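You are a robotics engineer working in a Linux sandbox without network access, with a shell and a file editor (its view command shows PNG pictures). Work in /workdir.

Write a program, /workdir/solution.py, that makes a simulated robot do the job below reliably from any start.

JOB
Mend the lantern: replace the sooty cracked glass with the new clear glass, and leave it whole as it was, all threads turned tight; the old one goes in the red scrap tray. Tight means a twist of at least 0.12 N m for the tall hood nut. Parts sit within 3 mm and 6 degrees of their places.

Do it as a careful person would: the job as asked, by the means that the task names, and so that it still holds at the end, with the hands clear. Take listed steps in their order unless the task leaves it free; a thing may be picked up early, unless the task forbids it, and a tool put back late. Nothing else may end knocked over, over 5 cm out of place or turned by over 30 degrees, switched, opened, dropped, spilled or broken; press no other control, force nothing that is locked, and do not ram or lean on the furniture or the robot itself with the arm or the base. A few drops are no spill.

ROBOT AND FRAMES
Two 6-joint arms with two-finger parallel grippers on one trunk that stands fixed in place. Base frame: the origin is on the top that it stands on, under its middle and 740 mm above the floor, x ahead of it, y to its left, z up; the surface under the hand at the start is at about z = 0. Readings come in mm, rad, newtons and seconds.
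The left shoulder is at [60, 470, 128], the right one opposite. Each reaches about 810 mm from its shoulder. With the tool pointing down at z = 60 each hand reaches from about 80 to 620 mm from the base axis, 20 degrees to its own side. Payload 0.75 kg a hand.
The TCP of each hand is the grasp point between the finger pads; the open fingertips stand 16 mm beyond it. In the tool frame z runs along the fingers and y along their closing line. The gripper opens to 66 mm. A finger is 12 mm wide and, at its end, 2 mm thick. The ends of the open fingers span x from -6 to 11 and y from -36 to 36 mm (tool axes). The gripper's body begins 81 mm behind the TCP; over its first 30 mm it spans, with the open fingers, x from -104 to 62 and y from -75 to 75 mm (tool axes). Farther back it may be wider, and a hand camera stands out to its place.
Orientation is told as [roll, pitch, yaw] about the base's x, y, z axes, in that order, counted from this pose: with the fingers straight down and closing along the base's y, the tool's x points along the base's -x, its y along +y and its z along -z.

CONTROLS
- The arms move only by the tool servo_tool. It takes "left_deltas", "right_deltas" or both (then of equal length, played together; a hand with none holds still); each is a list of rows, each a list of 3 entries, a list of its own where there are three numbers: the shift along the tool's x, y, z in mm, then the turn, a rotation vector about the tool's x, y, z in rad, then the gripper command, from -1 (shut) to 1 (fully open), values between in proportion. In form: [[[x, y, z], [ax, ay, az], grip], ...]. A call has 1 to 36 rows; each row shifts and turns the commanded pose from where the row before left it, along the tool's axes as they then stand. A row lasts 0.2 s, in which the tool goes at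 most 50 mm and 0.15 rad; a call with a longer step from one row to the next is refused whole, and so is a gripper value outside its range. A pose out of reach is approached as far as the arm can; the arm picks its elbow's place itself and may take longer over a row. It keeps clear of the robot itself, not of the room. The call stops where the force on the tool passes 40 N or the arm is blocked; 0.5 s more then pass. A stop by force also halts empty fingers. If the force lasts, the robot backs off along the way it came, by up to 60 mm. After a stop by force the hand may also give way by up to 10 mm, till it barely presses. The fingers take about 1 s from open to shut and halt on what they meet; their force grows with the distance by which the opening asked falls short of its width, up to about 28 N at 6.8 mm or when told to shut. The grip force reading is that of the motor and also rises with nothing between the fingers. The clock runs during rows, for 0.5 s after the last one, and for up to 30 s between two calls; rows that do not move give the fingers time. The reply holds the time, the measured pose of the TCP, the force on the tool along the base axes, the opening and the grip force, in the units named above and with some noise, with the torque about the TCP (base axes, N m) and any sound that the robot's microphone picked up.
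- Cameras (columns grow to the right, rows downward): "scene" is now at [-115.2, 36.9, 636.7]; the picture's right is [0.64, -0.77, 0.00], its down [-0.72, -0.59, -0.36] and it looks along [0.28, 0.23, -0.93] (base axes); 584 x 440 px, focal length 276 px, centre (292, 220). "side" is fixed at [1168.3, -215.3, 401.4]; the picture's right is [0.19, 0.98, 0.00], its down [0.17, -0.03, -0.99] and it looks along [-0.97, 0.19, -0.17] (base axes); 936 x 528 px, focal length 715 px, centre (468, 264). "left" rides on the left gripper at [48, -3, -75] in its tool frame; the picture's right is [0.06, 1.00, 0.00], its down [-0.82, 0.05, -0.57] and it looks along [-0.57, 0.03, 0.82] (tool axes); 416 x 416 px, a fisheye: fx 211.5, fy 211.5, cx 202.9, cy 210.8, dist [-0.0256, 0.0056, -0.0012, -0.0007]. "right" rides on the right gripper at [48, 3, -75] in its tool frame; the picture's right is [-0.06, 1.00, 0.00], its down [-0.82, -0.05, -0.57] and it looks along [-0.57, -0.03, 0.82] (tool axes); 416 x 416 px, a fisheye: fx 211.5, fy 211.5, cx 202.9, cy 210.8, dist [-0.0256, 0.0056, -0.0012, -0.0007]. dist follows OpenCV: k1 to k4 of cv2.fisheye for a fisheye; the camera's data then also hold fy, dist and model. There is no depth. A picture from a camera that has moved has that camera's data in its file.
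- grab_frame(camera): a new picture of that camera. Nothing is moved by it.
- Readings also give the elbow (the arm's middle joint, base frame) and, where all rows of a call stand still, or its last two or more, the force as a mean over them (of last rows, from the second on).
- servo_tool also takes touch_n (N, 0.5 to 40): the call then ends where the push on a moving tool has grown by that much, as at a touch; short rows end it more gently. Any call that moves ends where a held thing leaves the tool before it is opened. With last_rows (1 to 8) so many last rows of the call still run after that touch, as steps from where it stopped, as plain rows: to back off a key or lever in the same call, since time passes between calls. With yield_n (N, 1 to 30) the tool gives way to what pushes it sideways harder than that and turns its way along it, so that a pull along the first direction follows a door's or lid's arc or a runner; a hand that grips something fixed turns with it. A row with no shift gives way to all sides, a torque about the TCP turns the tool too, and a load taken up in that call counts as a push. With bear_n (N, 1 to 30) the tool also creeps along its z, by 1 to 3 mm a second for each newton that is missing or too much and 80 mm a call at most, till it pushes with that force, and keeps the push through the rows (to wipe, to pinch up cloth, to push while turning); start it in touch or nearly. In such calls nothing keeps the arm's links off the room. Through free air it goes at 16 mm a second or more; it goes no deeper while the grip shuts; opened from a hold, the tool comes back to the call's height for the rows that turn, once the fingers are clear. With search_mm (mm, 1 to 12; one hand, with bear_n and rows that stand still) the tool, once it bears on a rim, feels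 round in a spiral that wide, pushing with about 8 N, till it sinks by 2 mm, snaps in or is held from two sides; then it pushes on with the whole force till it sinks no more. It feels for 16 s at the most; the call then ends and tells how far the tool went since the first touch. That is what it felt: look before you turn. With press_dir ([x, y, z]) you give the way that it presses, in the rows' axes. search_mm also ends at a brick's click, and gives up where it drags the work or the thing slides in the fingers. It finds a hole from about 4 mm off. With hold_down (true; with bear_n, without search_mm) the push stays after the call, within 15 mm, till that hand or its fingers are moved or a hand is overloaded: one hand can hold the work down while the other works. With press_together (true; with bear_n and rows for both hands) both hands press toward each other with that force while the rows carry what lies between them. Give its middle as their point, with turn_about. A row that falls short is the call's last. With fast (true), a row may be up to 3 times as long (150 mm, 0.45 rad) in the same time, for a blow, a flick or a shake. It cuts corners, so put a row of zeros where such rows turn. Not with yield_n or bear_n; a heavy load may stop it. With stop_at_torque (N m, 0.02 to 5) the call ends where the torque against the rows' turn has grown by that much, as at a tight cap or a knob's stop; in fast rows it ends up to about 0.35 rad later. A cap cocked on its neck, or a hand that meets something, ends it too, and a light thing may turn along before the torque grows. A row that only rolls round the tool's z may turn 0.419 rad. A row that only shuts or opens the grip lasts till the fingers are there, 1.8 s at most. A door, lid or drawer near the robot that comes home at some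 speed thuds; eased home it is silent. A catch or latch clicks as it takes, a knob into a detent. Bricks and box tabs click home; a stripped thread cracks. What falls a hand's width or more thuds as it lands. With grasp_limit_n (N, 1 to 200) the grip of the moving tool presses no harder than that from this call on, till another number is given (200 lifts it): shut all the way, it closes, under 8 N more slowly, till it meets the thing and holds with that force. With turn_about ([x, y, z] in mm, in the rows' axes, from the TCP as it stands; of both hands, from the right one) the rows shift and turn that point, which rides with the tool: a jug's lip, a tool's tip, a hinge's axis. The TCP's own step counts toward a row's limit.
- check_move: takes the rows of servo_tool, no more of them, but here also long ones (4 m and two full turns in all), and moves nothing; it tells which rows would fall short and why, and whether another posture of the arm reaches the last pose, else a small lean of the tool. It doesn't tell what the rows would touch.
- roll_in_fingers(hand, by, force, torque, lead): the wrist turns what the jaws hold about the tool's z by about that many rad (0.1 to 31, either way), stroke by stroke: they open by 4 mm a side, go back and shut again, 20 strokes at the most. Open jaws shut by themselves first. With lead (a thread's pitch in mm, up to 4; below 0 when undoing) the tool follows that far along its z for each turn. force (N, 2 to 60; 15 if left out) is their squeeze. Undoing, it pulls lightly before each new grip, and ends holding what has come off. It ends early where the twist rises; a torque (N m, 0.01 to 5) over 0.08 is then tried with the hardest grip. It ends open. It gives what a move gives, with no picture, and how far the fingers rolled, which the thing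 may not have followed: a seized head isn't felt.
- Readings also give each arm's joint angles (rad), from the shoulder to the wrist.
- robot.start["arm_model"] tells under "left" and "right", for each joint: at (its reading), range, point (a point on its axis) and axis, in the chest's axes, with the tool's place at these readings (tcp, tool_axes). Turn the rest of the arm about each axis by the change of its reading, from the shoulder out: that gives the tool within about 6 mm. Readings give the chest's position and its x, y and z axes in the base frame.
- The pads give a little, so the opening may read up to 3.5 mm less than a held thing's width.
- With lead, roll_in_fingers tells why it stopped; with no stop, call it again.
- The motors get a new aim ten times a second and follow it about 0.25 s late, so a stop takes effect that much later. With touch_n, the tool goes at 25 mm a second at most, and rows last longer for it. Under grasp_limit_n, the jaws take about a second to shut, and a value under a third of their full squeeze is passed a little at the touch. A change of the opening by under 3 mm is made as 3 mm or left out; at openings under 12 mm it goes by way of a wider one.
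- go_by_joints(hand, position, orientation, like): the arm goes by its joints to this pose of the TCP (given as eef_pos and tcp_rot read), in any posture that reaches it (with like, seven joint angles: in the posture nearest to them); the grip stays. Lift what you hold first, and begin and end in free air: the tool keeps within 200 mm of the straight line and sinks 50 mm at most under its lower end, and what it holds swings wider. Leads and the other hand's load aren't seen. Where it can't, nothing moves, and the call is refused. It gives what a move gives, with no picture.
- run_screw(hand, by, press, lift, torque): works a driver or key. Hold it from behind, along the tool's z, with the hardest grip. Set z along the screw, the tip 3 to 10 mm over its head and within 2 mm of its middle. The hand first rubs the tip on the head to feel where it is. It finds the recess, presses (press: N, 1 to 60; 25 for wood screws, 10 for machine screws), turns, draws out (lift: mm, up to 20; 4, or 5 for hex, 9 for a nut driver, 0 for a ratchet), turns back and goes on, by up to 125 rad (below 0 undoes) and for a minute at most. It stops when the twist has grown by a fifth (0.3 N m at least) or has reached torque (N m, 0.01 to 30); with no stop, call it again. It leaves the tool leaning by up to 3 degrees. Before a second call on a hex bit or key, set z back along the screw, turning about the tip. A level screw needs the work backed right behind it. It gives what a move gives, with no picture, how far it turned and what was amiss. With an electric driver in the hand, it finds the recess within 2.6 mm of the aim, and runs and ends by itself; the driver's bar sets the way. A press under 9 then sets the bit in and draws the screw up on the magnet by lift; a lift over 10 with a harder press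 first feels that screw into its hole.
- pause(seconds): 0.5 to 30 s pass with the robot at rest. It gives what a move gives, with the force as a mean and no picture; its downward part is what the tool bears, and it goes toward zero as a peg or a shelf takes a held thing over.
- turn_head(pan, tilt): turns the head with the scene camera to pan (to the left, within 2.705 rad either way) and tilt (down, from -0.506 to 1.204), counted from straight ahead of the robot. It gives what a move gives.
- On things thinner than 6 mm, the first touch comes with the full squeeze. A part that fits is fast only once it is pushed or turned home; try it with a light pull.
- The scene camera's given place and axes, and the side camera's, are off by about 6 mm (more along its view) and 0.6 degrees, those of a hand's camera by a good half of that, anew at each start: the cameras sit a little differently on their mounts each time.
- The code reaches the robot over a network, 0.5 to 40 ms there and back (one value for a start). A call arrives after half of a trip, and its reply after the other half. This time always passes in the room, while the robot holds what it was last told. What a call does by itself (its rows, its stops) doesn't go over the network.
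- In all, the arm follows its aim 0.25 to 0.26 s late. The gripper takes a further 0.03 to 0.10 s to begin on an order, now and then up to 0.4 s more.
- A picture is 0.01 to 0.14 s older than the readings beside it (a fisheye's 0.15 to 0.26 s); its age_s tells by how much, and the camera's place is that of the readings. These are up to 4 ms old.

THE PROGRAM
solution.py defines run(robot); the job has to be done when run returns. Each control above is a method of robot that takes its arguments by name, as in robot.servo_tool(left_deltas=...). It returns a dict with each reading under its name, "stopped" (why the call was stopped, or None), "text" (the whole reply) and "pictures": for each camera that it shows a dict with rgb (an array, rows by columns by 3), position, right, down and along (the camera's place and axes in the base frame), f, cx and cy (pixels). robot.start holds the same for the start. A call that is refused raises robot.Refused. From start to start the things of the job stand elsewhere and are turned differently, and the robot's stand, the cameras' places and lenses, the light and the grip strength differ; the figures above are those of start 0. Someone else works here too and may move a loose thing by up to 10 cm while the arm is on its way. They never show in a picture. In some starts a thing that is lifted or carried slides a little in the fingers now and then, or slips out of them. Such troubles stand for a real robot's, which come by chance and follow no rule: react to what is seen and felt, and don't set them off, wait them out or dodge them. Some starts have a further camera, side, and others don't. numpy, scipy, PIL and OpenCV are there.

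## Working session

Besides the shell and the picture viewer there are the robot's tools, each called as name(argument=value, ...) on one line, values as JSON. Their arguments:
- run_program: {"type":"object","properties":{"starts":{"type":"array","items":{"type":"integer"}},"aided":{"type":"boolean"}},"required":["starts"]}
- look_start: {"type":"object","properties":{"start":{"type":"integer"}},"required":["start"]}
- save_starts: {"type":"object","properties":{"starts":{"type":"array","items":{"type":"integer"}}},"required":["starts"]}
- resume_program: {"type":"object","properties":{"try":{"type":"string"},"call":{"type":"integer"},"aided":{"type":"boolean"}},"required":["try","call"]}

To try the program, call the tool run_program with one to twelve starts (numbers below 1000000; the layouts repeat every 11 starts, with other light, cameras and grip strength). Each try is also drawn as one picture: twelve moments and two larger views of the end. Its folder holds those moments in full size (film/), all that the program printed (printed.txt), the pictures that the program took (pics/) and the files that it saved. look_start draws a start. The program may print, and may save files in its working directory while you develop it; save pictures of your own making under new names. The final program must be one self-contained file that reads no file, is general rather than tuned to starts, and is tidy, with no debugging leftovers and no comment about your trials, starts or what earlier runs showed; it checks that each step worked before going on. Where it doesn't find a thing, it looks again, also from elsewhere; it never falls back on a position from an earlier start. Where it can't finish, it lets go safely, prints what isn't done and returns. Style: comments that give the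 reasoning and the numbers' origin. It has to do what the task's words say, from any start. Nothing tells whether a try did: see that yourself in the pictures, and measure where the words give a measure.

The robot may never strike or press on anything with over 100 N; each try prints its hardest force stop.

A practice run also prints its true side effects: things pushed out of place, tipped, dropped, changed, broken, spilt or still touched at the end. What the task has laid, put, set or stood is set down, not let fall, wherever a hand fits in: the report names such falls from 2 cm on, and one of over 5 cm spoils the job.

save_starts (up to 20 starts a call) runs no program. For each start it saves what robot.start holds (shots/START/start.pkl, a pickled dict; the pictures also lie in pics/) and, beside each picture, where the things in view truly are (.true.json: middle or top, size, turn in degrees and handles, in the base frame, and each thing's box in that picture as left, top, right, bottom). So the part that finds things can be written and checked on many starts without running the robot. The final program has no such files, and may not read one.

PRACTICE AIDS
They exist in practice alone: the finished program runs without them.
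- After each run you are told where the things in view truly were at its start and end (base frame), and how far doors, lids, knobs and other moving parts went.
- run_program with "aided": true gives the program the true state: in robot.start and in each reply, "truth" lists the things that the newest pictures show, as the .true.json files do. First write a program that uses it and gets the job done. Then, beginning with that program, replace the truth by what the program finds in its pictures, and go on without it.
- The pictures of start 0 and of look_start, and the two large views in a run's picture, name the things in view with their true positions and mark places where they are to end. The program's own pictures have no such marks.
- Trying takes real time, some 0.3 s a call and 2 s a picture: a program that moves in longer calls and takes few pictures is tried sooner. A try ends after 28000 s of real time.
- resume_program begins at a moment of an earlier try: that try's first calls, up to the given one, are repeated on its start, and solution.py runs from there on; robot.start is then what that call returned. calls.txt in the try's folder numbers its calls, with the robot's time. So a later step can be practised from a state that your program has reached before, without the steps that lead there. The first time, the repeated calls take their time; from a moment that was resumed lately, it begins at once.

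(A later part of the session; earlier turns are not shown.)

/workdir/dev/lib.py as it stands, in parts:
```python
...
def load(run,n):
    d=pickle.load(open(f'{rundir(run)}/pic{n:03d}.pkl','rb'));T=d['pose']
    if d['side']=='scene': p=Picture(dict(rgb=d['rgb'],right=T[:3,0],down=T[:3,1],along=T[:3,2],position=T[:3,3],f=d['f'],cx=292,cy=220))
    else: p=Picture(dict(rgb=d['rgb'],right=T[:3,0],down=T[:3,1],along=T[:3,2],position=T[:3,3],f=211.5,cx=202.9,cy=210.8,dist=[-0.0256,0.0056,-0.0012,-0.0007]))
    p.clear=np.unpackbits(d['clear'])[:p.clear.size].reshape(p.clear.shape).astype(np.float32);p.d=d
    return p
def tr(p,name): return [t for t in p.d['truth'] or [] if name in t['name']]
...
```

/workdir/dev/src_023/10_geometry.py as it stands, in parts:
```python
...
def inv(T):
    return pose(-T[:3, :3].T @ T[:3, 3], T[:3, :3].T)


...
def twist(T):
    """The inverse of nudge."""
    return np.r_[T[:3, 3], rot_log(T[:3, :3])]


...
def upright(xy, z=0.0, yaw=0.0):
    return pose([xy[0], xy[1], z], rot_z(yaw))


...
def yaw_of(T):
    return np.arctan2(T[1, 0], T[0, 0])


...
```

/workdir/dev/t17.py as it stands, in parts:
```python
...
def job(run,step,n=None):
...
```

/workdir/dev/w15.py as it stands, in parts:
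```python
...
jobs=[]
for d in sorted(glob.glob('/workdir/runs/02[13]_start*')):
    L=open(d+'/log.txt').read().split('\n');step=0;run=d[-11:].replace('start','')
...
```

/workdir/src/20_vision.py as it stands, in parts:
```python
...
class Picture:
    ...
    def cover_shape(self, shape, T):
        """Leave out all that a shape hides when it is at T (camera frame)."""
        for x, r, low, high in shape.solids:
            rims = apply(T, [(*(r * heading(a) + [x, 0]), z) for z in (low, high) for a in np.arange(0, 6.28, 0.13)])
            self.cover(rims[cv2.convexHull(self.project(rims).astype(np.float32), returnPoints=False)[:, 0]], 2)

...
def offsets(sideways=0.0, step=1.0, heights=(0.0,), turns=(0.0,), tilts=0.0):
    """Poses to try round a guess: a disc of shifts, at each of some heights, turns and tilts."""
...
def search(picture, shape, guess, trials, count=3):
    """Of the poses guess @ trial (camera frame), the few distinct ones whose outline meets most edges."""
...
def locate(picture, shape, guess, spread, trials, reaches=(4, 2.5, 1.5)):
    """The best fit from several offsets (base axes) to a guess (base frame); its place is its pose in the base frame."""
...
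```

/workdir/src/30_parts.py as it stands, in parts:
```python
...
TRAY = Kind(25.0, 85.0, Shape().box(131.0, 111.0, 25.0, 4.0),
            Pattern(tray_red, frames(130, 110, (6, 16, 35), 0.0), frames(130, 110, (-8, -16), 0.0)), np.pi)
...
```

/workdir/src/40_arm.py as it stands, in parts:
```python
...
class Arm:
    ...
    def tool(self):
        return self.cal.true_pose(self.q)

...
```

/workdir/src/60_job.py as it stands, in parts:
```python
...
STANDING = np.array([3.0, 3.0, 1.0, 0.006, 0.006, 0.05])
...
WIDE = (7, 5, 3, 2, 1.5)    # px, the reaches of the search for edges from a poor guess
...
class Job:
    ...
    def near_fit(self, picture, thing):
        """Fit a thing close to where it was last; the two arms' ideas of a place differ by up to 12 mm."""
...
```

```bash
cd /workdir; sed -n 640,1003p src/60_job.py
```

```text
        stop = self.handover(thing, goal, giver)
        if stop is None:
            raise Trouble("no way is found to get the %s to the %s" % (thing.name, goal.name))
        return giver, stop

    def arrived(self, thing, goal):
        """Whether a thing was last seen at its goal: home on the lantern, or upright and clear of the tray's walls."""
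        if goal is self.tray:
            off = apply(inv(self.place_at(thing, goal)), thing.pose[:3, 3])
            return np.all(np.abs(off) < [34, 24, 8]) and tilt_of(thing.pose) < 0.1
        return thing.mounted and thing.seated if goal is self.lantern else not thing.mounted

    def find_again(self, arm, thing):
        """Find a thing that was let go: on the lantern if it was there, else on the table below."""
        last = thing.pose
        if thing.mounted:
            with contextlib.suppress(Trouble):
                return self.find(arm, thing)
            thing.rest, thing.pose = thing.kind.height, upright(last[:2, 3], thing.kind.height, yaw_of(last))
            thing.mounted, thing.doubt = False, 30.0
        self.find(arm, thing)

    def recover(self):
        """Find again what has slipped out of a hand."""
        arm = next(arm for arm in self.arms if arm.load)
        thing, last = arm.load, arm.tool @ arm.grasp
        note('SLIP', thing.name, last[:3, 3])  #D
        over_seat = norm(last[:2, 3] - self.place_at(thing, self.lantern)[:2, 3]) < 25
        goal = self.lantern if over_seat else last[:2, 3]
        self.release(arm, goal)
        thing.pose = self.place_at(thing, goal) if over_seat else upright(goal, thing.rest, yaw_of(last))
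        thing.doubt = 5.0 if over_seat else 30.0
        arm.go(moved(arm.tool, 30 * UP), 6.0)       # before they open: the shut fingers may be inside a tube
        arm.open_to(thing.kind.opening)
        self.find_again(arm, thing)
        note('found', thing.name, thing.pose[:3, 3], truth(thing))  #D

    # -- the nuts.  The wrist turns them in strokes; a roll above 0 turns a nut down.

    def sweep(self, arm, nut):
        """The least and the greatest yaw between which the hand can turn freely over a nut."""
        p = self.place_at(nut, self.lantern)[:3, 3] + NUT.grip_z * UP
        yaws = arm.azimuth(p) + np.linspace(-2.7, 2.7, 37)      # the wrist's range, less its reading's error
        free = self.room.gaps(arm, [arm.cal.readings_for(pointing_down(p, yaw)) for yaw in yaws], self.assembly() + [nut]) > 15
        runs = [[yaw for yaw, _ in run] for clear, run in itertools.groupby(zip(yaws, free), key=lambda pair: pair[1]) if clear]
        longest = max(runs, key=len, default=[])
        if len(longest) < 6:
            raise Trouble("there is no room to turn the " + nut.name)
        return longest[0], longest[-1]

    def grip_nut(self, arm, nut, way, squeeze):
        """Shut the fingers squarely on a nut on its stud, for a stroke down (way 1) or up (-1).  Gives the stroke's angle."""
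        def grip():
            return pointing_down(nut.pose[:3, 3] + NUT.grip_z * UP, yaws[way > 0])

        for _ in range(6):
            if arm.grip == -1:          # still shut on it from the last stroke
                yaws = self.sweep(arm, nut)
                arm.open_to(NUT.opening)
                arm.roll(arm.links.sign * (arm.cal.readings_for(grip())[5] - arm.q[5]))
            else:
                self.find(arm, nut)
                arm.open_to(NUT.opening)
                yaws = self.sweep(arm, nut)
                if not self.reach_round(arm, nut, grip):
                    continue
            # A few newtons sideways shift the whole lantern, so every stroke starts from a new look.
            if self.spot(arm, nut) is not None and norm(arm.miss(grip(), PADS[:3, 3])[0][:2]) < 6:
                arm.settle(grip(), PADS[:3, 3], 0.45)
                miss = norm(arm.miss(grip(), PADS[:3, 3])[0][:2])  #D
                arm.shut(squeeze)
                note('gripped', nut.name, 'miss', miss, 'rise', nut.rise, 'w', arm.width, truth(nut), truth(self.lantern))  #D
                if abs(arm.width - NUT.width) < 4:
                    return yaws[1] - yaws[0]
            self.withdraw(arm, nut)
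        raise Trouble("the %s cannot be gripped" % nut.name)

    def held_rise(self, arm):
        """How far the nut in the hand is over its seat, by a new picture in which the lantern may be tipped.

        The brim alone looks the same tipped as shifted, so the fit keeps the stud under the nut.
        """
        picture, nut = self.look(arm), arm.load
        held, stud = arm.tool @ arm.grasp, self.lantern.pose @ pose([nut.stud, 0, 0])
        shape, guess = self.shape_of(self.lantern).at(-nut.stud, 0.0), pose([*held[:2, 3], stud[2, 3]], stud[:3, :3])
        trials = offsets(heights=(0.0, 2.0, 4.0, 6.0), turns=(-0.04, 0.0, 0.04))
        fit = best_of(locate(picture, shape, guess @ pose(R=rot_y(tip)), TIPPED, trials, WIDE)
                      for tip in (0.0, -0.05 * np.sign(nut.stud)))
        rise = (inv(fit.place if fit.support > 0.5 else stud) @ held)[2, 3] - nut.slot(0.0)[2, 3]
        note('held rise', rise, fit.support, fit.seen, fit.place[2, 3], np.degrees(tilt_of(fit.place)), truth(nut))  #D
        return rise

    def comes_away(self, arm):
        """Try the nut in the hand with a light pull.  One that is fast is left on its stud, still gripped.

        A free nut rises from the hood as far as the hand does.  On a fast one the fingers slide, or the lantern tips.
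        """
        nut, before, z = arm.load, self.held_rise(arm), arm.tool[2, 3]
        for height in (6.0, 11.0):      # the longer pull only if the short one leaves a doubt
            for _ in range(4):
                if arm.tool[2, 3] < z + height - 1.5:
                    arm.go(moved(arm.tool, (z + height - arm.tool[2, 3]) * UP), 2.0)
            lifted = arm.tool[2, 3] - z
            share = (self.held_rise(arm) - before) / max(lifted, 3.0)
            if not 0.3 < share < 0.8:
                break
        if share > 0.6:
            return True
        arm.go(moved(arm.tool, -lifted * UP), 2.0)
        self.release(arm, self.lantern)
        nut.rise, nut.doubt = before, 0.0
        nut.pose = self.lantern.pose @ nut.slot()
        return False

    def hold_nut(self, arm, nut):
        """Count the gripped nut as being in the hand."""
        arm.turn, arm.lean_out = wrap(yaw_of(arm.tool @ pose(R=FINGERS_DOWN)) - yaw_of(nut.pose)), 0.0
        self.hold(arm, nut)

    def take_off(self, nut):
        """Turn a nut off its stud and stand it on the table."""
        arm, turned = self.main, 0.0
        for _ in range(3 if nut.mounted and nut.rise < 1.5 else 0):
            # A tight nut lets go within 0.7 rad.  Pressed down meanwhile, the lantern does not turn along.
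            self.grip_nut(arm, nut, -1, HARDEST)
            arm.roll(-0.7, 0.1, bear_n=6)
            status(arm, 'broke')  #D
            if arm.steady_twist(3) > -0.09:     # the light grip's limit
                break
        while nut.mounted:
            angle = self.grip_nut(arm, nut, -1, NUT.squeeze)
            arm.roll(-angle)
            turned += PITCH * angle / (2 * np.pi)
            # The fingers must not open on a free nut, so the pulls begin early: its rise is measured to about 0.3 mm.
            if max(nut.rise + PITCH * angle / (2 * np.pi), turned - 1.0) > THREAD - 0.6:
                self.hold_nut(arm, nut)
                if self.comes_away(arm):
                    arm.go(moved(arm.tool, 12 * UP), 4.0)
                    self.park(arm)
                elif turned > 3 * THREAD:
                    raise Trouble("the %s does not come off" % nut.name)
        self.rescue(nut)

    def hood_is_askew(self, arm):
        """Whether a hood that no nut holds yet has one side up on a stud.  It then leans by 0.1 rad."""
        if any(nut.mounted for nut in self.nuts):
            return False
        fit = self.askew_fit(self.look(arm), self.hood, self.hood.pose)
        note('  hood', fit.support, np.degrees(tilt_of(fit.place)))  #D
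        return fit.support > 0.7 and tilt_of(fit.place) > 0.06

    def set_on(self, nut):
        """Set a nut on its stud and give it a first stroke, till a pull shows that its thread has taken."""
        arm = self.main
        for attempt in range(12):
            if not arm.load:
                self.find(arm, nut)
                self.rescue(nut)
            if nut.mounted:             # it has slipped on to its stud
                angle = self.grip_nut(arm, nut, 1, NUT.squeeze)
                self.hold_nut(arm, nut)
            else:
                if not arm.load and not self.take(arm, nut, self.lantern):
                    continue
                low, high = self.sweep(arm, nut)
                angle = high - low
                if self.offer(arm, self.lantern, high - yaw_of(self.lantern.pose), attempt) is None:
                    continue
            if self.hood_is_askew(arm):
                arm.go(moved(arm.tool, 14 * UP), 4.0)
                self.park(arm)
                self.check_under(arm, nut)
                continue
            if self.held_rise(arm) < (THREAD + ENTRY[NUT]) / 2:         # else it stands on the stud's top
                arm.roll(angle)
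            if not self.comes_away(arm):
                return
            arm.go(moved(arm.tool, 6 * UP), 4.0)
            if attempt % 4 == 3 or tilt_of(arm.grasp) > 0.12 or arm.width < NUT.width - 3:      # a new grip may do better
                self.park(arm)
        raise Trouble("the thread of the %s does not take" % nut.name)

    @staticmethod
    def wrench(arm, angle, friction, seated):
        """Turn the gripped nut on in small steps, with the hardest grip.  Gives the greatest twist that it has borne.

        On its seat the twist rises by 0.3 N m a radian, till the lantern turns along on the table or the fingers
        slip; that spares the thread.  Slipping fingers roll off the nut within 0.3 rad, so the stroke ends as soon
        as the twist has had time to rise, or falls off.
        """
        arm.shut(HARDEST)
        arm.go(moved(arm.tool, -4.0 * UP), 2.0)         # some 8 N down, so that the lantern holds on to the table
        twists, borne = [0.0], 0.0
        while angle > 0.3 and borne < MARGINS[0] * TIGHT and sum(t > 0.75 * TIGHT for t in twists) < 9:
            step = 0.06 if seated or max(twists[-2:]) > 0.05 else 0.25
            angle -= step
            if arm.roll(step):
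                break
            twists.append((arm.steady_twist(3) if arm.twisting > friction + 0.04 else arm.twisting) - friction)
            borne = max(borne, np.mean(twists[-2:]))
            note('twist %.3f' % twists[-1], 'friction %.3f' % friction, step)  #D
            if borne > 0.75 * TIGHT and twists[-1] < 0.55 * borne:
                break
        return borne

    def tighten(self, nut):
        """Run a nut down and turn it tight.  A twist that it has borne is proof of that, since it would give way else."""
        arm, idle, borne = self.main, [], []
        for _ in range(30):
            angle = self.grip_nut(arm, nut, 1, NUT.squeeze)
            if nut.rise > 1.6 and not borne:            # a stroke's 0.7 mm, and twice the error of the measured rise
                if not arm.roll(angle, stop_at_torque=0.1):
                    idle.append(arm.steady_twist(3))
                    continue
            friction = np.clip(np.median(idle or [0.03]), 0.0, 0.05)       # the wrist's own, as a free nut shows it
            twist = self.wrench(arm, angle, friction, bool(borne))
            if twist > 0.75 * TIGHT or borne:
                borne.append(twist)
                self.withdraw(arm, nut)
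                if max(borne) > MARGINS[len(borne) - 1] * TIGHT:
                    note('TIGHT', nut.name, nut.rise, np.array(borne) * 1000, truth(nut), truth(self.lantern))  #D
                    if nut.rise > 2.5:
                        raise Trouble("the %s has stuck above its seat" % nut.name)
                    return
                if len(borne) == len(MARGINS):
                    break
        raise Trouble("the %s does not get tight" % nut.name)

    # -- a nut that has fallen

    @staticmethod
    def loose_grip(place, turn, lean):
        """The tool pose that grips a nut anywhere.  For one on its side, the turn counts from its axis."""
        lying = tilt_of(place) > 0.8
        handle = apply(place, (0, 0, -15.0 if lying and abs(np.sin(turn)) > 0.5 else -6.0))     # end to end, or by its head
        handle[2] = max(handle[2], NUT.span(place)[0] + 11.5)
        return pointing_down(handle, turn + bearing(place[:3, 2]) * lying, lean) @ inv(TIPS)

    def strain(self, arm, nut, T):
        """How awkward it is to have the tool at T and to lift it from there; inf if impossible."""
        joints = [arm.cal.readings_for(moved(T, z * UP)) for z in (3.0, 45.0)]
        if not all(arm.links.allows(q) for q in joints) or not np.min(SWINGS) - 0.06 < -np.arcsin(T[2, 0]) < np.max(SWINGS) + 0.06:
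            return np.inf
        gap = self.room.gaps(arm, joints, [nut]).min()
        return abs(joints[0][5]) / 2 + 6 * ramp(gap, 30, 2) if gap > 2 else np.inf

    def best_swing(self, arm, nut, place):
        """The least effort to get a nut at this place nearer to upright, and the turn and the two leans for it."""
        options = []
        for turn, (lean, after) in itertools.product(TURNS[::6] if tilt_of(place) > 0.8 else TURNS[::2], SWINGS):
            T = self.loose_grip(place, turn, lean)
            gain = (self.loose_grip(place, turn, after) @ inv(T) @ place)[2, 2] - place[2, 2]
            if gain > -0.5:     # a hand that leans forward has its camera low, and sees the nut less well
                options.append((self.strain(arm, nut, T) + 5 * (1 - gain) + 1.5 * max(lean, 0), turn, lean, after))
        return min(options)

    @staticmethod
    def laid(arm, xy, yaw, lean):
        """The pose in which the nut in the hand rests on the table, with the tool at about this yaw and lean."""
        R = (pointing_down((0, 0, 0), yaw, lean) @ arm.grasp)[:3, :3]
        axis = UP * R[2, 2] if abs(R[2, 2]) > 0.7 else np.r_[R[:2, 2], np.clip(R[2, 2], 0, SLANT)]
        place = pose([*xy, 0], rot_exp(np.cross(R[:, 2], axis / norm(axis))) @ R)
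        return moved(place, -NUT.span(place)[0] * UP)

    def lay_down(self, arm, lean):
        """Set the nut in the hand down with this lean, at a place and heading from which it is easy to take again."""
        nut, options = arm.load, []
        for i, xy in zip(range(15), self.room.free_places(nut, [arm], arm.tool[:3, 3])):
            for yaw in TURNS[::2]:
                place = self.laid(arm, xy, yaw, lean)
                effort = self.strain(arm, nut, place @ inv(arm.grasp))
                if effort < np.inf:
                    options.append((effort + (0 if stands(place) else self.best_swing(arm, nut, place)[0]), i, yaw, xy))
            if options and min(options)[0] < 2.5:
                break
        if not options:
            raise Trouble("there is no room for the %s" % nut.name)
        _, _, yaw, xy = min(options)
        self.room.travel(arm, moved(self.laid(arm, xy, yaw, lean) @ inv(arm.grasp), 20 * UP))
        self.look(arm)
        height = arm.lower(self.laid(arm, xy, yaw, lean) @ inv(arm.grasp), TIPS[:3, 3], within=2.0)
        status(arm, 'laid %.1f' % height)  #D
        self.release(arm, xy)
        nut.doubt = 12.0        # it may roll or topple
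        self.withdraw(arm, nut)

    def rescue(self, nut):
        """See to it that a loose nut stands on the table where the hand can take it; a quarter turn at a time rights it."""
        arm = self.main
        for _ in range(8):
            if nut.mounted or (stands(nut.pose) and nut.pose[2, 3] < BRIM
                               and self.efforts(arm, nut, nut.pose, False, 0.0).min() < np.inf):
                return
            arm.open_to(NUT.height + 12)
            effort, turn, lean, after = self.best_swing(arm, nut, nut.pose)
            note('rescue', nut.name, nut.pose[:3, 3], nut.pose[:3, 2], effort, turn, lean, after, truth(nut))  #D
            if effort < np.inf and self.reach_round(arm, nut, lambda: self.loose_grip(nut.pose, turn, lean)):
                arm.shut(NUT.squeeze)
                status(arm, 'shut')  #D
                if NUT.width - 4 < arm.width < NUT.height + 4:
                    self.hold_nut(arm, nut)
                    arm.go(moved(arm.tool, 25 * UP), 4.0)
                    self.look(arm)
                    self.lay_down(arm, after)
                else:
                    self.withdraw(arm, nut)
            self.find(arm, nut)
        raise Trouble("the fallen %s cannot be stood up" % nut.name)

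    # -- the whole

    def steps(self):
        """What is to be done, in order.  A step that is begun again takes up from the state that it finds."""
        yield "find the things", self.survey
        yield "look the lantern over", lambda: self.calibrate(self.main, self.lantern)
        for nut in self.nuts:
            yield "take off the " + nut.name, functools.partial(self.take_off, nut)
        for part in (self.hood, self.collar):
            yield "take off the " + part.name, functools.partial(self.bring, part)
        yield "put the old glass in the tray", functools.partial(self.bring, self.old, self.tray)
        for part in (self.new, self.collar, self.hood):
            yield "put on the " + part.name, functools.partial(self.bring, part, self.lantern)
        for nut in self.nuts:
            yield "put on the " + nut.name, functools.partial(self.set_on, nut)
            yield "tighten the " + nut.name, functools.partial(self.tighten, nut)
        yield "take the hands away", lambda: self.room.stow(self.main)

    def do(self, step):
        for _ in range(6):
            try:
                return step()
            except Slip:
                self.recover()
        raise Trouble("things keep slipping out of the fingers")

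    def let_go(self):
        """Leave the work safely: what is held goes on the table, and the open hands draw back."""
        for arm in self.arms:
            with contextlib.suppress(Trouble, Slip, arm.robot.Refused):
                if arm.load:
                    self.park(arm)
            with contextlib.suppress(Trouble, Slip, arm.robot.Refused):
                if arm.load:            # no free place is in reach: down where it is, till it bears
                    drop = arm.load.kind.span(arm.tool @ arm.grasp)[0]
                    arm.lower(moved(arm.tool, -drop * UP), PADS[:3, 3], within=5.0)
            arm.load = None
            with contextlib.suppress(Trouble, arm.robot.Refused):
                if arm.grip == -1:
                    arm.open_to(min(arm.width + 12, 66))
                    arm.go(moved(arm.tool, 35 * UP), 6.0)
                self.room.stow(arm)


def run(robot):
    job = Job(robot)
    steps = list(job.steps())
    for i, (_, step) in enumerate(steps):
        try:
            job.do(step)
        except (Trouble, robot.Refused) as trouble:
            job.let_go()
            print("Stopped: %s.  Not done: %s." % (trouble, "; ".join(name for name, _ in steps[i:])))
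            return
    print("The lantern is mended, both nuts are tight, and the old glass is in the tray.")
```

```bash
cd /workdir; grep -n "near lantern\|far lantern\|bring\|grip " runs/023_start63/log.txt | awk -F: '$1>0' | sed -n '/bring old glass/,/bring collar/p' | cut -c1-170 | head -70
```

```text
143:[320 417s p44] bring old glass right tray
181:[365 510s p58] near lantern 0.62 0.54 396 [ 3.7  2.2  1.4  0.5 -0.1  0. ] [100.  110.  150.3]
183:[365 510s p58] grip old glass 3.72 -3.14 0.40
184:[369 514s p59] near lantern 0.54 0.45 380 [-1.   0.5  1.4 -0.1 -0.2 -0.4] [100.1 111.1 151.7]
185:[369 514s p59] far lantern 0.57 0.41 378 1.00 [100.1 111.1 151.9] [-0.  0.  1.] 
186:[369 514s p59] bring old glass right tray
188:[375 531s p61] near lantern 0.67 0.62 396 [ 0.1 -0.1  0.4 -0.  -0.   0.1] [ 99.9 109.9 150.6]
190:[375 531s p61] grip old glass 3.72 -3.14 0.40
191:[379 535s p62] near lantern 0.59 0.58 380 [-1.   0.4  0.8 -0.1 -0.1 -0.5] [100.  111.  151.4]
192:[379 535s p62] far lantern 0.60 0.46 380 1.00 [ 99.9 111.2 151.7] [-0.  0.  1.] 
193:[379 535s p62] bring old glass right tray
195:[385 552s p64] near lantern 0.67 0.66 399 [-0.4  0.4 -0.1  0.  -0.1  0.1] [100.1 110.5 150.6]
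197:[385 552s p64] grip old glass 3.73 -3.14 0.40
198:[389 556s p65] near lantern 0.55 0.41 375 [-0.8  0.2  0.8  0.  -0.2 -0.4] [100.1 111.3 151.4]
199:[389 556s p65] far lantern 0.62 0.37 377 1.00 [100.1 111.3 151.9] [-0.  0.  1.] 
200:[389 556s p65] bring old glass right tray
202:[395 573s p67] near lantern 0.64 0.56 396 [ 0.4 -0.2 -0.2 -0.   0.   0.2] [100.  110.  150.4]
204:[395 573s p67] grip old glass 3.74 -3.14 0.40
205:[399 577s p68] near lantern 0.54 0.50 373 [-0.7  0.3  1.5 -0.  -0.2 -0.9] [100.1 110.7 151.9]
206:[399 577s p68] far lantern 0.58 0.42 375 1.00 [100.  110.9 152.2] [-0.  0.  1.] 
207:[399 577s p68] bring old glass right tray
209:[405 594s p70] near lantern 0.63 0.65 397 [ 0.1 -0.1  0.4  0.1  0.1 -0.3] [100.  109.8 150.8]
211:[405 594s p70] grip old glass 3.72 -3.14 0.40
212:[409 599s p71] near lantern 0.59 0.41 377 [-1.3  0.3  0.6 -0.1 -0.4 -0.3] [ 99.8 111.1 151.4]
213:[409 599s p71] far lantern 0.63 0.41 378 1.00 [ 99.8 111.2 151.6] [-0.  0.  1.] 
214:[409 599s p71] bring old glass right tray
216:[415 614s p73] near lantern 0.65 0.59 395 [-0.2  0.3 -0.5 -0.   0.   0.3] [100.2 110.1 150.3]
218:[415 614s p73] grip old glass 3.74 -3.14 0.40
219:[419 618s p74] near lantern 0.58 0.53 377 [-0.6 -0.1  1.5 -0.  -0.2 -0.8] [ 99.9 110.6 151.8]
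220:[419 618s p74] far lantern 0.62 0.43 380 1.00 [ 99.9 111.3 151.6] [-0.  0.  1.] 
221:[419 618s p74] bring old glass right tray
223:[425 635s p76] near lantern 0.70 0.58 398 [-0.2 -0.   0.3  0.1 -0.1 -0.3] [100.1 110.2 150.6]
225:[425 635s p76] grip old glass 3.73 -3.14 0.40
226:[429 639s p77] near lantern 0.58 0.44 377 [-0.9  0.1  1.1 -0.  -0.3 -0.2] [ 99.9 111.1 151.7]
227:[429 639s p77] far lantern 0.62 0.42 379 1.00 [ 99.9 111.5 151.7] [-0.  0.  1.] 
228:[429 639s p77] bring old glass right tray
230:[435 655s p79] near lantern 0.68 0.68 398 [ 0.1  0.2 -0.   0.1 -0.1  0.2] [100.3 110.1 150.5]
232:[435 655s p79] grip old glass 3.73 -3.14 0.40
233:[439 659s p80] near lantern 0.62 0.49 377 [-1.2  0.1  0.9 -0.2 -0.2 -0.4] [100.  111.3 151.5]
248:[469 698s p84] bring new glass left lantern
251:[474 717s p85] grip new glass 0.21 0.00 0.00
258:[492 752s p88] near lantern 0.88 0.76 127 [-4.2 -2.9 -1.7 -0.1  0.4 -0.2] [ 95.9 114.4 149.7]
260:[495 755s p89] near lantern 0.91 0.76 121 [ 0.3  0.4 -0.2 -0.  -0.1  0.4] [ 96.3 114.2 149.5]
267:[522 780s p92] near lantern 0.81 0.81 245 [-0.  -0.1 -0.5  0.1  0.  -0.2] [ 96.2 114.2 148.9]
271:[522 780s p92] bring collar left lantern
```

```bash
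cd /workdir; grep -n "near tray\|far tray\|bring\|grip \|left " runs/023_start64/log.txt | sed -n '/bring old glass/,/bring collar/p' | cut -c1-190 | head -50; cat dev/harness.py; cat dev/all.py; cat dev/sum.py
```

```text
152:[334 446s p47] bring old glass left tray
153:[337 454s p48] near tray 0.87 0.87 128 [-2.4 -1.7 -2.7  0.3 -0.9  0.6] [ 152.8 -155.7   22.3]
156:[340 459s p49] grip old glass 3.84 0.00 0.40
164:[358 490s p52] near tray 0.69 0.69 70 [ 8.6 -2.3  2.5 -0.3  0.9  0.5] [ 148.8 -147.8   24.9]
166:[361 493s p53] near tray 0.77 0.77 69 [-10.8   1.9  -1.3  -0.1   0.1   0. ] [ 154.8 -157.    23.6]
168:[364 497s p54] near tray 0.80 0.80 60 [11.4 -1.8  1.3  0.1 -0.1  0. ] [ 148.3 -147.5   24.9]
170:[367 501s p55] near tray 0.84 0.84 63 [4.2 0.1 0.4 0.  0.  0.1] [ 145.4 -144.4   25.3]
176:[389 526s p57] left old glass [230.6 317.8  70.6] False  
177:[389 526s p57] bring old glass left tray
178:[393 536s p58] near tray 0.90 0.90 154 [-9.8  2.  -1.6 -0.7  0.5  0.1] [ 150.7 -152.9   23.7]
180:[396 545s p59] grip old glass 3.29 0.00 0.40
187:[416 569s p62] near tray 0.89 0.89 64 [ 7.1 -2.   1.6  0.7 -0.5 -0.1] [ 147.3 -146.3   25.3]
189:[419 572s p63] near tray 0.87 0.87 78 [-9.3 -0.5  0.1  0.  -0.1 -0.1] [ 154.  -152.9   25.4]
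191:[422 576s p64] near tray 0.82 0.82 60 [12.7  0.1 -0.2 -0.   0.1  0. ] [ 145.3 -143.6   25.3]
193:[425 579s p65] near tray 0.87 0.87 89 [-12.8   0.6  -0.6  -0.1  -0.1  -0.1] [ 153.6 -153.4   24.7]
199:[443 602s p67] left old glass [233.2 319.1  70.6] False  
200:[443 602s p67] bring old glass left tray
201:[446 611s p68] near tray 0.91 0.91 147 [-1.1  2.2 -2.4  0.6 -0.6 -0.5] [ 152.7 -155.7   22.3]
203:[449 618s p69] grip old glass 3.27 0.00 0.40
210:[467 642s p72] near tray 0.82 0.82 71 [ 7.9 -2.7  3.1 -0.5  0.8  0.6] [ 149.4 -148.1   25.5]
212:[470 645s p73] near tray 0.78 0.78 79 [11.7 -0.  -0.4 -0.  -0.2 -0.1] [ 141.4 -139.5   25.1]
214:[473 648s p74] near tray 0.77 0.77 61 [-1.4  0.  -0.  -0.   0.1  0.1] [ 142.4 -140.5   25.1]
220:[493 666s p76] left old glass [ 143.2 -144.4   73.4] False  
222:[493 666s p76] bring new glass left lantern
225:[497 677s p77] grip new glass 0.38 0.00 0.00
241:[541 734s p83] left new glass [167.9  50.5 135.4] True  
243:[541 734s p83] bring collar left lantern
# development only: logs what the program sees and does
import pickle, time, traceback, re, os
LOG=open('log.txt','w',buffering=1)
DEG=np.array([1,1,1,57.3,57.3,57.3])
NOW={'t':0,'call':0,'pic':0,'truth':{},'job':None}
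def note(*a):
    with np.printoptions(precision=1,suppress=True,linewidth=200):
        print('[%d %.0fs p%d]'%(NOW['call'],NOW['t'],NOW['pic']),*[('%.2f'%x if isinstance(x,float) else x) for x in a],file=LOG)
class Spy:
    def __init__(s,r): s._r=r; s.start=r.start; s.Refused=r.Refused
    def __getattr__(s,n):
        f=getattr(s._r,n)
        def g(**k):
            L=f(**k)
            NOW['call']+=1
            if 'time_s' in L: NOW['t']=L['time_s']
            pass
            if L.get('truth') and n=='grab_frame': NOW['truth']=L['truth']
            if L.get('stopped'): note('STOP',n,{a:b for a,b in k.items() if 'deltas' not in a},L['stopped'][:150])
            extra=[l[:200] for l in L['text'].split('\n') if not l.startswith(('time_s','left_','right_','chest','head pan','taken','left joints','right joints','stopped','pictures','paused','waited','stops so far'))]
            if extra and n not in('check_move','grab_frame','pause'): note('TEXT',n,extra)
            return L
        return g
NAMES={'lantern':'tank','tray':'red scrap','board':'board','old glass':'sooty','new glass':'new clear','collar':'collar','hood':'green hood'}
def truth(th):
    name=NAMES.get(th.name,'nut')
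    return ' '.join('T(%d,%d,%d y%d t%d)'%(*t['centre'][:2],t['foot_top_z'][1],t['yaw'],t.get('tilt',0)) for t in (NOW['truth'] or []) if name in t['name'] and 'centre' in t)
_look=Arm.look
def look(self,*a,**k):
    p=_look(self,*a,**k); NOW['pic']+=1;j=NOW['job']
    pickle.dump(dict(n=NOW['pic'],side=self.side,rgb=p.rgb.astype(np.uint8),clear=np.packbits(p.clear>0.5),pose=p.pose,mount=self.cal.mount(),q=self.q,width=self.width,truth=NOW['truth'],
        load=self.load and self.load.name,grasp=self.grasp,things={t.name:(t.pose,t.mounted,t.rise,t.rest) for t in j.room.things},t=NOW['t']),open('pic%03d.pkl'%NOW['pic'],'wb'))
    return p
Arm.look=look
def status(a,tag=''):
    T=a.tool; s=a.side
    note(tag,'p',T[:3,3],'tilt',np.degrees(T[:2,2]),'roll %.2f'%a.q[5],'F',a.force,'tw %.3f'%a.twisting,'w',a.width,a.reply[s+'_gripper_force'])
def save_state(j,i):
    arms=[{k:v for k,v in a.__dict__.items() if k not in('robot','links','cal','reply','load')}|{'load':a.load and a.load.name,'cal':{k:v for k,v in a.cal.__dict__.items() if k not in('links','fingers')}} for a in j.arms]
    things=[{k:v for k,v in t.__dict__.items() if k not in('kind','shape')} for t in j.room.things]
    pickle.dump(dict(arms=arms,things=things,fixed=j.room.fixed,bare=j.room.bare,main=j.main and j.main.side,call=NOW['call']),open('state%02d.pkl'%i,'wb'))
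def load_state(j,path):
    d=pickle.load(open(path,'rb'))
    for t,x in zip(j.room.things,d['things']): t.__dict__.update(x)
    for a,x in zip(j.arms,d['arms']):
        a.cal.__dict__.update(x.pop('cal'));a.cal.fingers=None;a.__dict__.update(x);a.load=a.load and [t for t in j.room.things if t.name==a.load][0]
        if a.side==d['main']: j.main=a
    j.room.fixed,j.room.bare=d['fixed'],d['bare'];NOW['call']=d['call']
def drive(robot,resume=None,last=99):
    """resume=(run dir, step)"""
    j=NOW['job']=Job(Spy(robot));t0=time.time()
    if resume: load_state(j,'/workdir/runs/%s/state%02d.pkl'%resume)
    try:
        for i,(name,step) in enumerate(j.steps()):
            if resume and i<resume[1]: continue
            save_state(j,i);note('STEP',i,name,'real %.0f cpu %.0f'%(time.time()-t0,time.process_time()))
            if i>last: break
            j.do(step)
        else: save_state(j,i+1);note('STEP',i+1,'END')
    except Exception as e:
        note(traceback.format_exc());print('failed',name,repr(e));j.let_go()
    return j
def run(robot):
    drive(robot)
import re,sys,glob,numpy as np
for d in sorted(sum([glob.glob('/workdir/runs/%s*'%r) for r in sys.argv[1:]],[])):
    step=None;out=[];pos={};last=None;cnt={};pic0=0
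    L=open(d+'/log.txt').read().split('\n')
    for i,l in enumerate(L):
        m=re.search(r'p(\d+)\] STEP (\d+)',l)
        if m:
            if step is not None: cnt[step]=int(m.group(1))-pic0
            step=int(m.group(2));pic0=int(m.group(1))
            if last: pos[step]=last
        m=re.findall(r'T\((-?\d+),(-?\d+),1[45]\d y(-?\d+) t\d+\)\s*$',l)
        if m and ('gripped' in l or 'left ' in l or 'TIGHT' in l): last=tuple(map(int,m[-1]))
        if 'SLIP' in l: out.append('%d:SLIP'%step)
        if 'down False' in l: out.append('%d:miss'%step)
        if re.search(r'left .* False',l) and step in(7,8,9) and re.search(r'1[3-7]\d\.\d? ?\] False',l): out.append('%d:ASKEW'%step)
        if 'STOP' in l and 'torque' not in l: out.append('%d:STOP'%step)
        if 'Traceback' in l: out.append('%d:FAIL'%step)
        if 'TIGHT' in l: out.append('tw'+'/'.join(re.findall(r'twist (\S+)','\n'.join(L[i-12:i]))[-3:])+' r'+re.search(r'nut (\S+)',l).group(1))
    ks=sorted(pos);dr=' '.join('%d:%.0f/%d'%(a,np.hypot(pos[b][0]-pos[a][0],pos[b][1]-pos[a][1]),(pos[b][2]-pos[a][2]+90)%180-90) for a,b in zip(ks,ks[1:]) if np.hypot(pos[b][0]-pos[a][0],pos[b][1]-pos[a][1])>3 or abs(pos[b][2]-pos[a][2])>3)
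    print(d[-7:],*out,'| drift',dr,'| pics',*[cnt[k] for k in sorted(cnt)][1:14])
```

```bash
cd /workdir; cat dev/lib.py; cat dev/t17.py | head -40; cat dev/w17.py; cat dev/sub.py
```

```text
import sys,glob,pickle,numpy as np,cv2
sys.path.insert(0,'/workdir/dev')
exec("".join(l for f in sorted(glob.glob("/workdir/src/*.py")) for l in open(f) if not l.rstrip().endswith("#D")))
from mont import mont,plot
from PIL import Image
np.set_printoptions(precision=2,suppress=True,linewidth=200)
def rundir(run): return glob.glob('/workdir/runs/'+run+'*')[0] if '_' not in run else '/workdir/runs/'+run.replace('_','_start')
def load(run,n):
    d=pickle.load(open(f'{rundir(run)}/pic{n:03d}.pkl','rb'));T=d['pose']
    if d['side']=='scene': p=Picture(dict(rgb=d['rgb'],right=T[:3,0],down=T[:3,1],along=T[:3,2],position=T[:3,3],f=d['f'],cx=292,cy=220))
    else: p=Picture(dict(rgb=d['rgb'],right=T[:3,0],down=T[:3,1],along=T[:3,2],position=T[:3,3],f=211.5,cx=202.9,cy=210.8,dist=[-0.0256,0.0056,-0.0012,-0.0007]))
    p.clear=np.unpackbits(d['clear'])[:p.clear.size].reshape(p.clear.shape).astype(np.float32);p.d=d
    return p
def tr(p,name): return [t for t in p.d['truth'] or [] if name in t['name']]
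def draw(p,items,k=3,crop=None,gam=0.8):
    """items: (shape, pose in camera frame, colour)"""
    im=cv2.resize((255*(p.rgb/255)**gam).astype(np.uint8),None,fx=k,fy=k,interpolation=cv2.INTER_CUBIC);al=[]
    for sh,T,c in items:
        P=sh.in_sight(T).points if isinstance(sh,Shape) else sh
        uv=p.project(apply(T,P));al.append(uv)
        for u in uv[p.sees(uv)]: cv2.circle(im,tuple(np.round(((u+.5)*k-.5)*16).astype(int)),14,c,-1,cv2.LINE_AA,4)
    if crop is None: return im
    if np.isscalar(crop):
        al=np.vstack(al);m=(al.min(0)+al.max(0))/2;m=np.clip(m,crop/2,np.array(p.rgb.shape[1::-1])-crop/2).astype(int);crop=[m[0]-crop//2,m[1]-crop//2,m[0]+crop//2,m[1]+crop//2]
    return im[int(crop[1]*k):int(crop[3]*k),int(crop[0]*k):int(crop[2]*k)]
def profile(pics,poses,rs,zs,at=(0,0)):
    a=np.linspace(0,2*np.pi,120,endpoint=False);R,Z=np.meshgrid(rs,zs)
    P=np.stack([at[0]+R[...,None]*np.cos(a),at[1]+R[...,None]*np.sin(a),Z[...,None]+0*a],-1);t=np.stack([-np.sin(a),np.cos(a),0*a],-1);tot=0
    for p,T in zip(pics,poses):
        uv=p.pixels(apply(T,P));al=p.pixels(apply(T,P+.1*t))-uv;al/=norm(al)[...,None]
        s=cv2.GaussianBlur(p.rgb,(0,0),.6);du,dv=(p.sample(uv,cv2.Sobel(s,cv2.CV_32F,*d,scale=1/8)) for d in((1,0),(0,1)))
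        g=norm(du*al[...,1:]-dv*al[...,:1])-norm(du*al[...,:1]+dv*al[...,1:]);tot=tot+(p.sees(uv)*g/(np.abs(g)+10)).mean(-1)
    return tot/len(pics)
def peaks(m,rs,zs,n=10):
    from scipy.ndimage import maximum_filter
    i,j=np.nonzero(m==maximum_filter(m,(13,7)));o=np.argsort(-m[i,j])[:n]
    return [(round(float(rs[j[k]]),2),round(float(zs[i[k]]),2),round(float(m[i[k],j[k]]),2)) for k in o]
from lib import *
import os
class R: 
    def __init__(s,st): s.start=st
def job(run,step,n=None):
    st=pickle.load(open('/workdir/shots/0/start.pkl','rb'))
    j=Job(R(st))
    d=pickle.load(open(rundir(run)+'/state%02d.pkl'%step,'rb'))
    for t,x in zip(j.room.things,d['things']): t.__dict__.update(x)
    for a,x in zip(j.arms,d['arms']):
        a.cal.__dict__.update(x.pop('cal'));a.__dict__.update(x);a.load=None
        if a.side==d['main']: j.main=a
    j.room.fixed,j.room.bare=d['fixed'],d['bare']
    if n:
        p=load(run,n);a=[a for a in j.arms if a.side==p.d['side']][0];a.q=p.d['q'];a.width=p.d['width'];a.grasp=p.d['grasp']
        for t in j.room.things:
            t.pose,t.mounted,t.rise,t.rest=p.d['things'][t.name]
            if t.name==p.d['load']: a.load=t
    return j
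if __name__=='__main__':
    n=len(glob.glob(rundir('014_0')+'/pic*.pkl'));step=len(glob.glob(rundir('014_0')+'/state*.pkl'))-1
    j=job('014_0',step,n);a=j.main;print(a.load.name,a.tool[:3,3],a.q)
    p=j.parking(a,a.load);print(p)
    for dz in (0,10,20,40,80): print(dz,j.room.gaps(a,[a.cal.readings_for(moved(a.tool,dz*UP))]),a.reaches(moved(a.tool,dz*UP)),a.cal.readings_for(moved(a.tool,dz*UP)))
from t17 import *
import sys,time
ims=[]
for a in sys.argv[1:]:
    run,step,n=a.split(':');n=int(n)
    j=job(run,int(step),n);p=load(run,n)
    for t in j.parts: t.seated=True;t.doubt=0
    sh=j.shape_of(j.lantern);g=j.near_fit(p,j.lantern)
    print(n,'near %.2f %.2f %d %.2f'%(g.support,g.keyed,g.seen,g.shown),g.place[:3,3])
    c=sh.in_sight(g.pose);P=apply(g.pose,c.points);k=p.shows(P);P=P[k]
    uv,nn,st=p.edges(P,c.tangents[k]@g.pose[:3,:3].T,c.dark[k],1.5);miss=((p.project(P)-uv)*nn).sum(1);met=(st>0)&(abs(miss)<.6)
    ims.append(draw(p,[(P[met],np.eye(4),(0,0,255)),(P[~met&(st>0)],np.eye(4),(255,0,0)),(np.vstack([P[st==0],P[:1]]),np.eye(4),(255,255,255))],k=3,crop=300,gam=0.7))
while len(ims)%2: ims.append(0*ims[0])
Image.fromarray(np.vstack([np.hstack(ims[i:i+2]) for i in range(0,len(ims),2)])).save('m.png')
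def sub(path,*pairs):
    path='/workdir/'+path
    s=open(path).read()
    for a,b in pairs:
        assert s.count(a)==1,(s.count(a),a)
        s=s.replace(a,b)
    open(path,'w').write(s)
def cut(path,start,end,new):
    path='/workdir/'+path
    s=open(path).read();a=s.index(start);b=s.index(end,a) if end else len(s)
    open(path,'w').write(s[:a]+new+s[b:])
```

```bash
cd /workdir/dev; cat > x1.py <<'EOF'
from t17 import *
import re,sys
# every tray look in runs 021, 023: fit from the well-seen pose
for run in sorted(glob.glob('/workdir/runs/02[13]_start*')):
    name=run.split('/')[-1].replace('start','')
    L=open(run+'/log.txt').read().split('\n');step=0;good=None
    for l in L:
        m=re.search(r'STEP (\d+)',l)
        if m: step=int(m.group(1))
        m=re.match(r'\[\d+ \d+s p(\d+)\] near tray',l)
        if not m: continue
        n=int(m.group(1));j=job(name,step,n);p=load(name,n)
        if not p.d['load']:
            good=j.near_fit(p,j.tray).place;continue
        if p.d['grasp'] is not None:
            a=[a for a in j.arms if a.load][0];p.cover_shape(a.load.shape,inv(p.pose)@a.tool@a.grasp)
        j.tray.pose=good
        f=j.near_fit(p,j.tray);guess=upright(good[:2,3],25,yaw_of(good))
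        g=locate(p,TRAY.shape,guess,STANDING,offsets(),WIDE)
        print(name,n,'wide %.2f %3d'%(f.support,f.seen),twist(inv(good)@f.place)[:3],'| unmoved %.2f %3d'%(g.support,g.seen),twist(inv(good)@g.place)[:3],[ (t['centre'][:2],) for t in tr(p,'red scrap')],good[:2,3])
EOF
python3 x1.py
```

```text
021_44 50 wide 0.81  97 [-0.44 -1.43  1.4 ] | unmoved 0.82  97 [-0.41 -1.4   1.36] [([121.0, -120.0],)] [ 121.66 -122.17]
021_50 64 wide 0.98  82 [ 5.16 -1.83  2.12] | unmoved 0.98  82 [ 5.05 -1.81  2.08] [([90.0, 280.0],)] [ 90.91 282.93]
021_50 65 wide 0.99  79 [-1.21 -1.58  1.87] | unmoved 0.97  66 [ 1.56 -1.58  1.87] [([90.0, 280.0],)] [ 90.91 282.93]
021_53 51 wide 0.86  63 [ 4.28 -2.03  1.88] | unmoved 0.71  63 [-0.01 -0.87  0.97] [([150.0, -157.0],)] [ 145.31 -153.63]
021_53 52 wide 0.80  60 [-2.46 -1.36  1.49] | unmoved 0.71  55 [-0.01 -1.02  1.26] [([150.0, -157.0],)] [ 145.31 -153.63]
021_53 53 wide 0.80  59 [ 2.87 -0.49  0.96] | unmoved 0.80  60 [-0.01 -0.5   0.94] [([150.0, -157.0],)] [ 145.31 -153.63]
021_54 60 wide 1.00  90 [-0.31 -0.21  0.98] | unmoved 1.00  90 [-0.31 -0.21  0.98] [([224.0, -229.0],)] [ 218.7  -225.18]
021_55 51 wide 0.82  88 [-1.1  -2.32  2.6 ] | unmoved 0.82  89 [-1.05 -2.24  2.51] [([121.0, -120.0],)] [ 116.75 -122.62]
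021_56 59 wide 0.99  86 [-1.82 -2.29 -0.59] | unmoved 0.99  86 [-1.82 -2.28 -0.58] [([29.0, -267.0],)] [  28.03 -269.58]
021_57 60 wide 0.88  93 [ 0.02 -0.45  0.59] | unmoved 0.89  93 [ 0.04 -0.44  0.61] [([236.0, -201.0],)] [ 238.42 -204.75]
021_58 71 wide 0.98  92 [-0.7   0.43 -0.29] | unmoved 0.98  92 [-0.69  0.43 -0.28] [([239.0, -240.0],)] [ 230.04 -240.26]
023_59 50 wide 1.00  92 [-0.23  0.05  1.41] | unmoved 1.00  92 [-0.23  0.04  1.4 ] [] [ 294.96 -245.68]
023_60 51 wide 0.98  92 [-0.63 -1.63  1.56] | unmoved 0.98  92 [-0.63 -1.64  1.55] [] [  66.21 -262.93]
023_61 61 wide 0.77  83 [-1.9  -1.17  0.55] | unmoved 0.75  83 [-1.87 -1.03  0.68] [] [ 90.3 282.7]
023_62 49 wide 0.90  94 [ 0.88  0.71 -0.98] | unmoved 0.90  94 [ 0.89  0.74 -1.01] [] [131.72 -63.53]
023_63 82 wide 0.88  88 [-0.47  1.48  0.47] | unmoved 0.86  87 [-0.45  1.5   0.48] [] [ 165.89 -173.17]
023_64 52 wide 0.71  69 [ 8.12 -2.17  2.32] | unmoved 0.72  64 [ 0.03 -1.32  1.72] [] [ 152.83 -155.68]
023_64 53 wide 0.80  61 [10.73 -0.4   1.06] | unmoved 0.81  57 [ 0.02 -0.27  1.07] [] [ 152.83 -155.68]
023_64 54 wide 0.82  60 [ 2.26 -2.04  2.32] | unmoved 0.80  60 [ 0.04 -2.17  2.44] [] [ 152.83 -155.68]
023_64 55 wide 0.81  73 [-2.05 -1.94  2.68] | unmoved 0.74  58 [ 0.05 -1.95  2.67] [] [ 152.83 -155.68]
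023_64 62 wide 0.89  64 [ 7.1  -2.03  1.64] | unmoved 0.76  63 [-0.   -0.4   0.36] [] [ 150.67 -152.92]
023_64 63 wide 0.87  77 [-2.25 -2.49  1.7 ] | unmoved 0.86  78 [-2.22 -2.42  1.63] [] [ 150.67 -152.92]
023_64 64 wide 0.83  60 [ 5.   -2.45  1.61] | unmoved 0.81  59 [-0.01 -2.36  1.5 ] [] [ 150.67 -152.92]
023_64 65 wide 0.86  88 [-2.29 -1.45  0.65] | unmoved 0.84  89 [-2.33 -1.7   0.85] [] [ 150.67 -152.92]
023_64 72 wide 0.83  71 [ 7.9  -2.68  3.11] | unmoved 0.75  65 [ 0.04 -2.57  3.05] [] [ 152.68 -155.68]
023_64 73 wide 0.83  64 [ 7.23 -2.51  2.6 ] | unmoved 0.80  61 [ 0.03 -2.58  2.68] [] [ 152.68 -155.68]
023_64 74 wide 0.90  86 [ 1.43 -1.58  1.87] | unmoved 0.88  86 [ 1.43 -1.56  1.86] [] [ 152.68 -155.68]
023_65 51 wide 1.00  92 [ 0.08 -0.71  0.41] | unmoved 1.00  92 [ 0.08 -0.71  0.41] [] [ 223.23 -228.  ]
023_66 49 wide 0.85  94 [ 0.43  0.24 -0.22] | unmoved 0.85  94 [ 0.47  0.28 -0.28] [] [ 112.37 -123.56]
```

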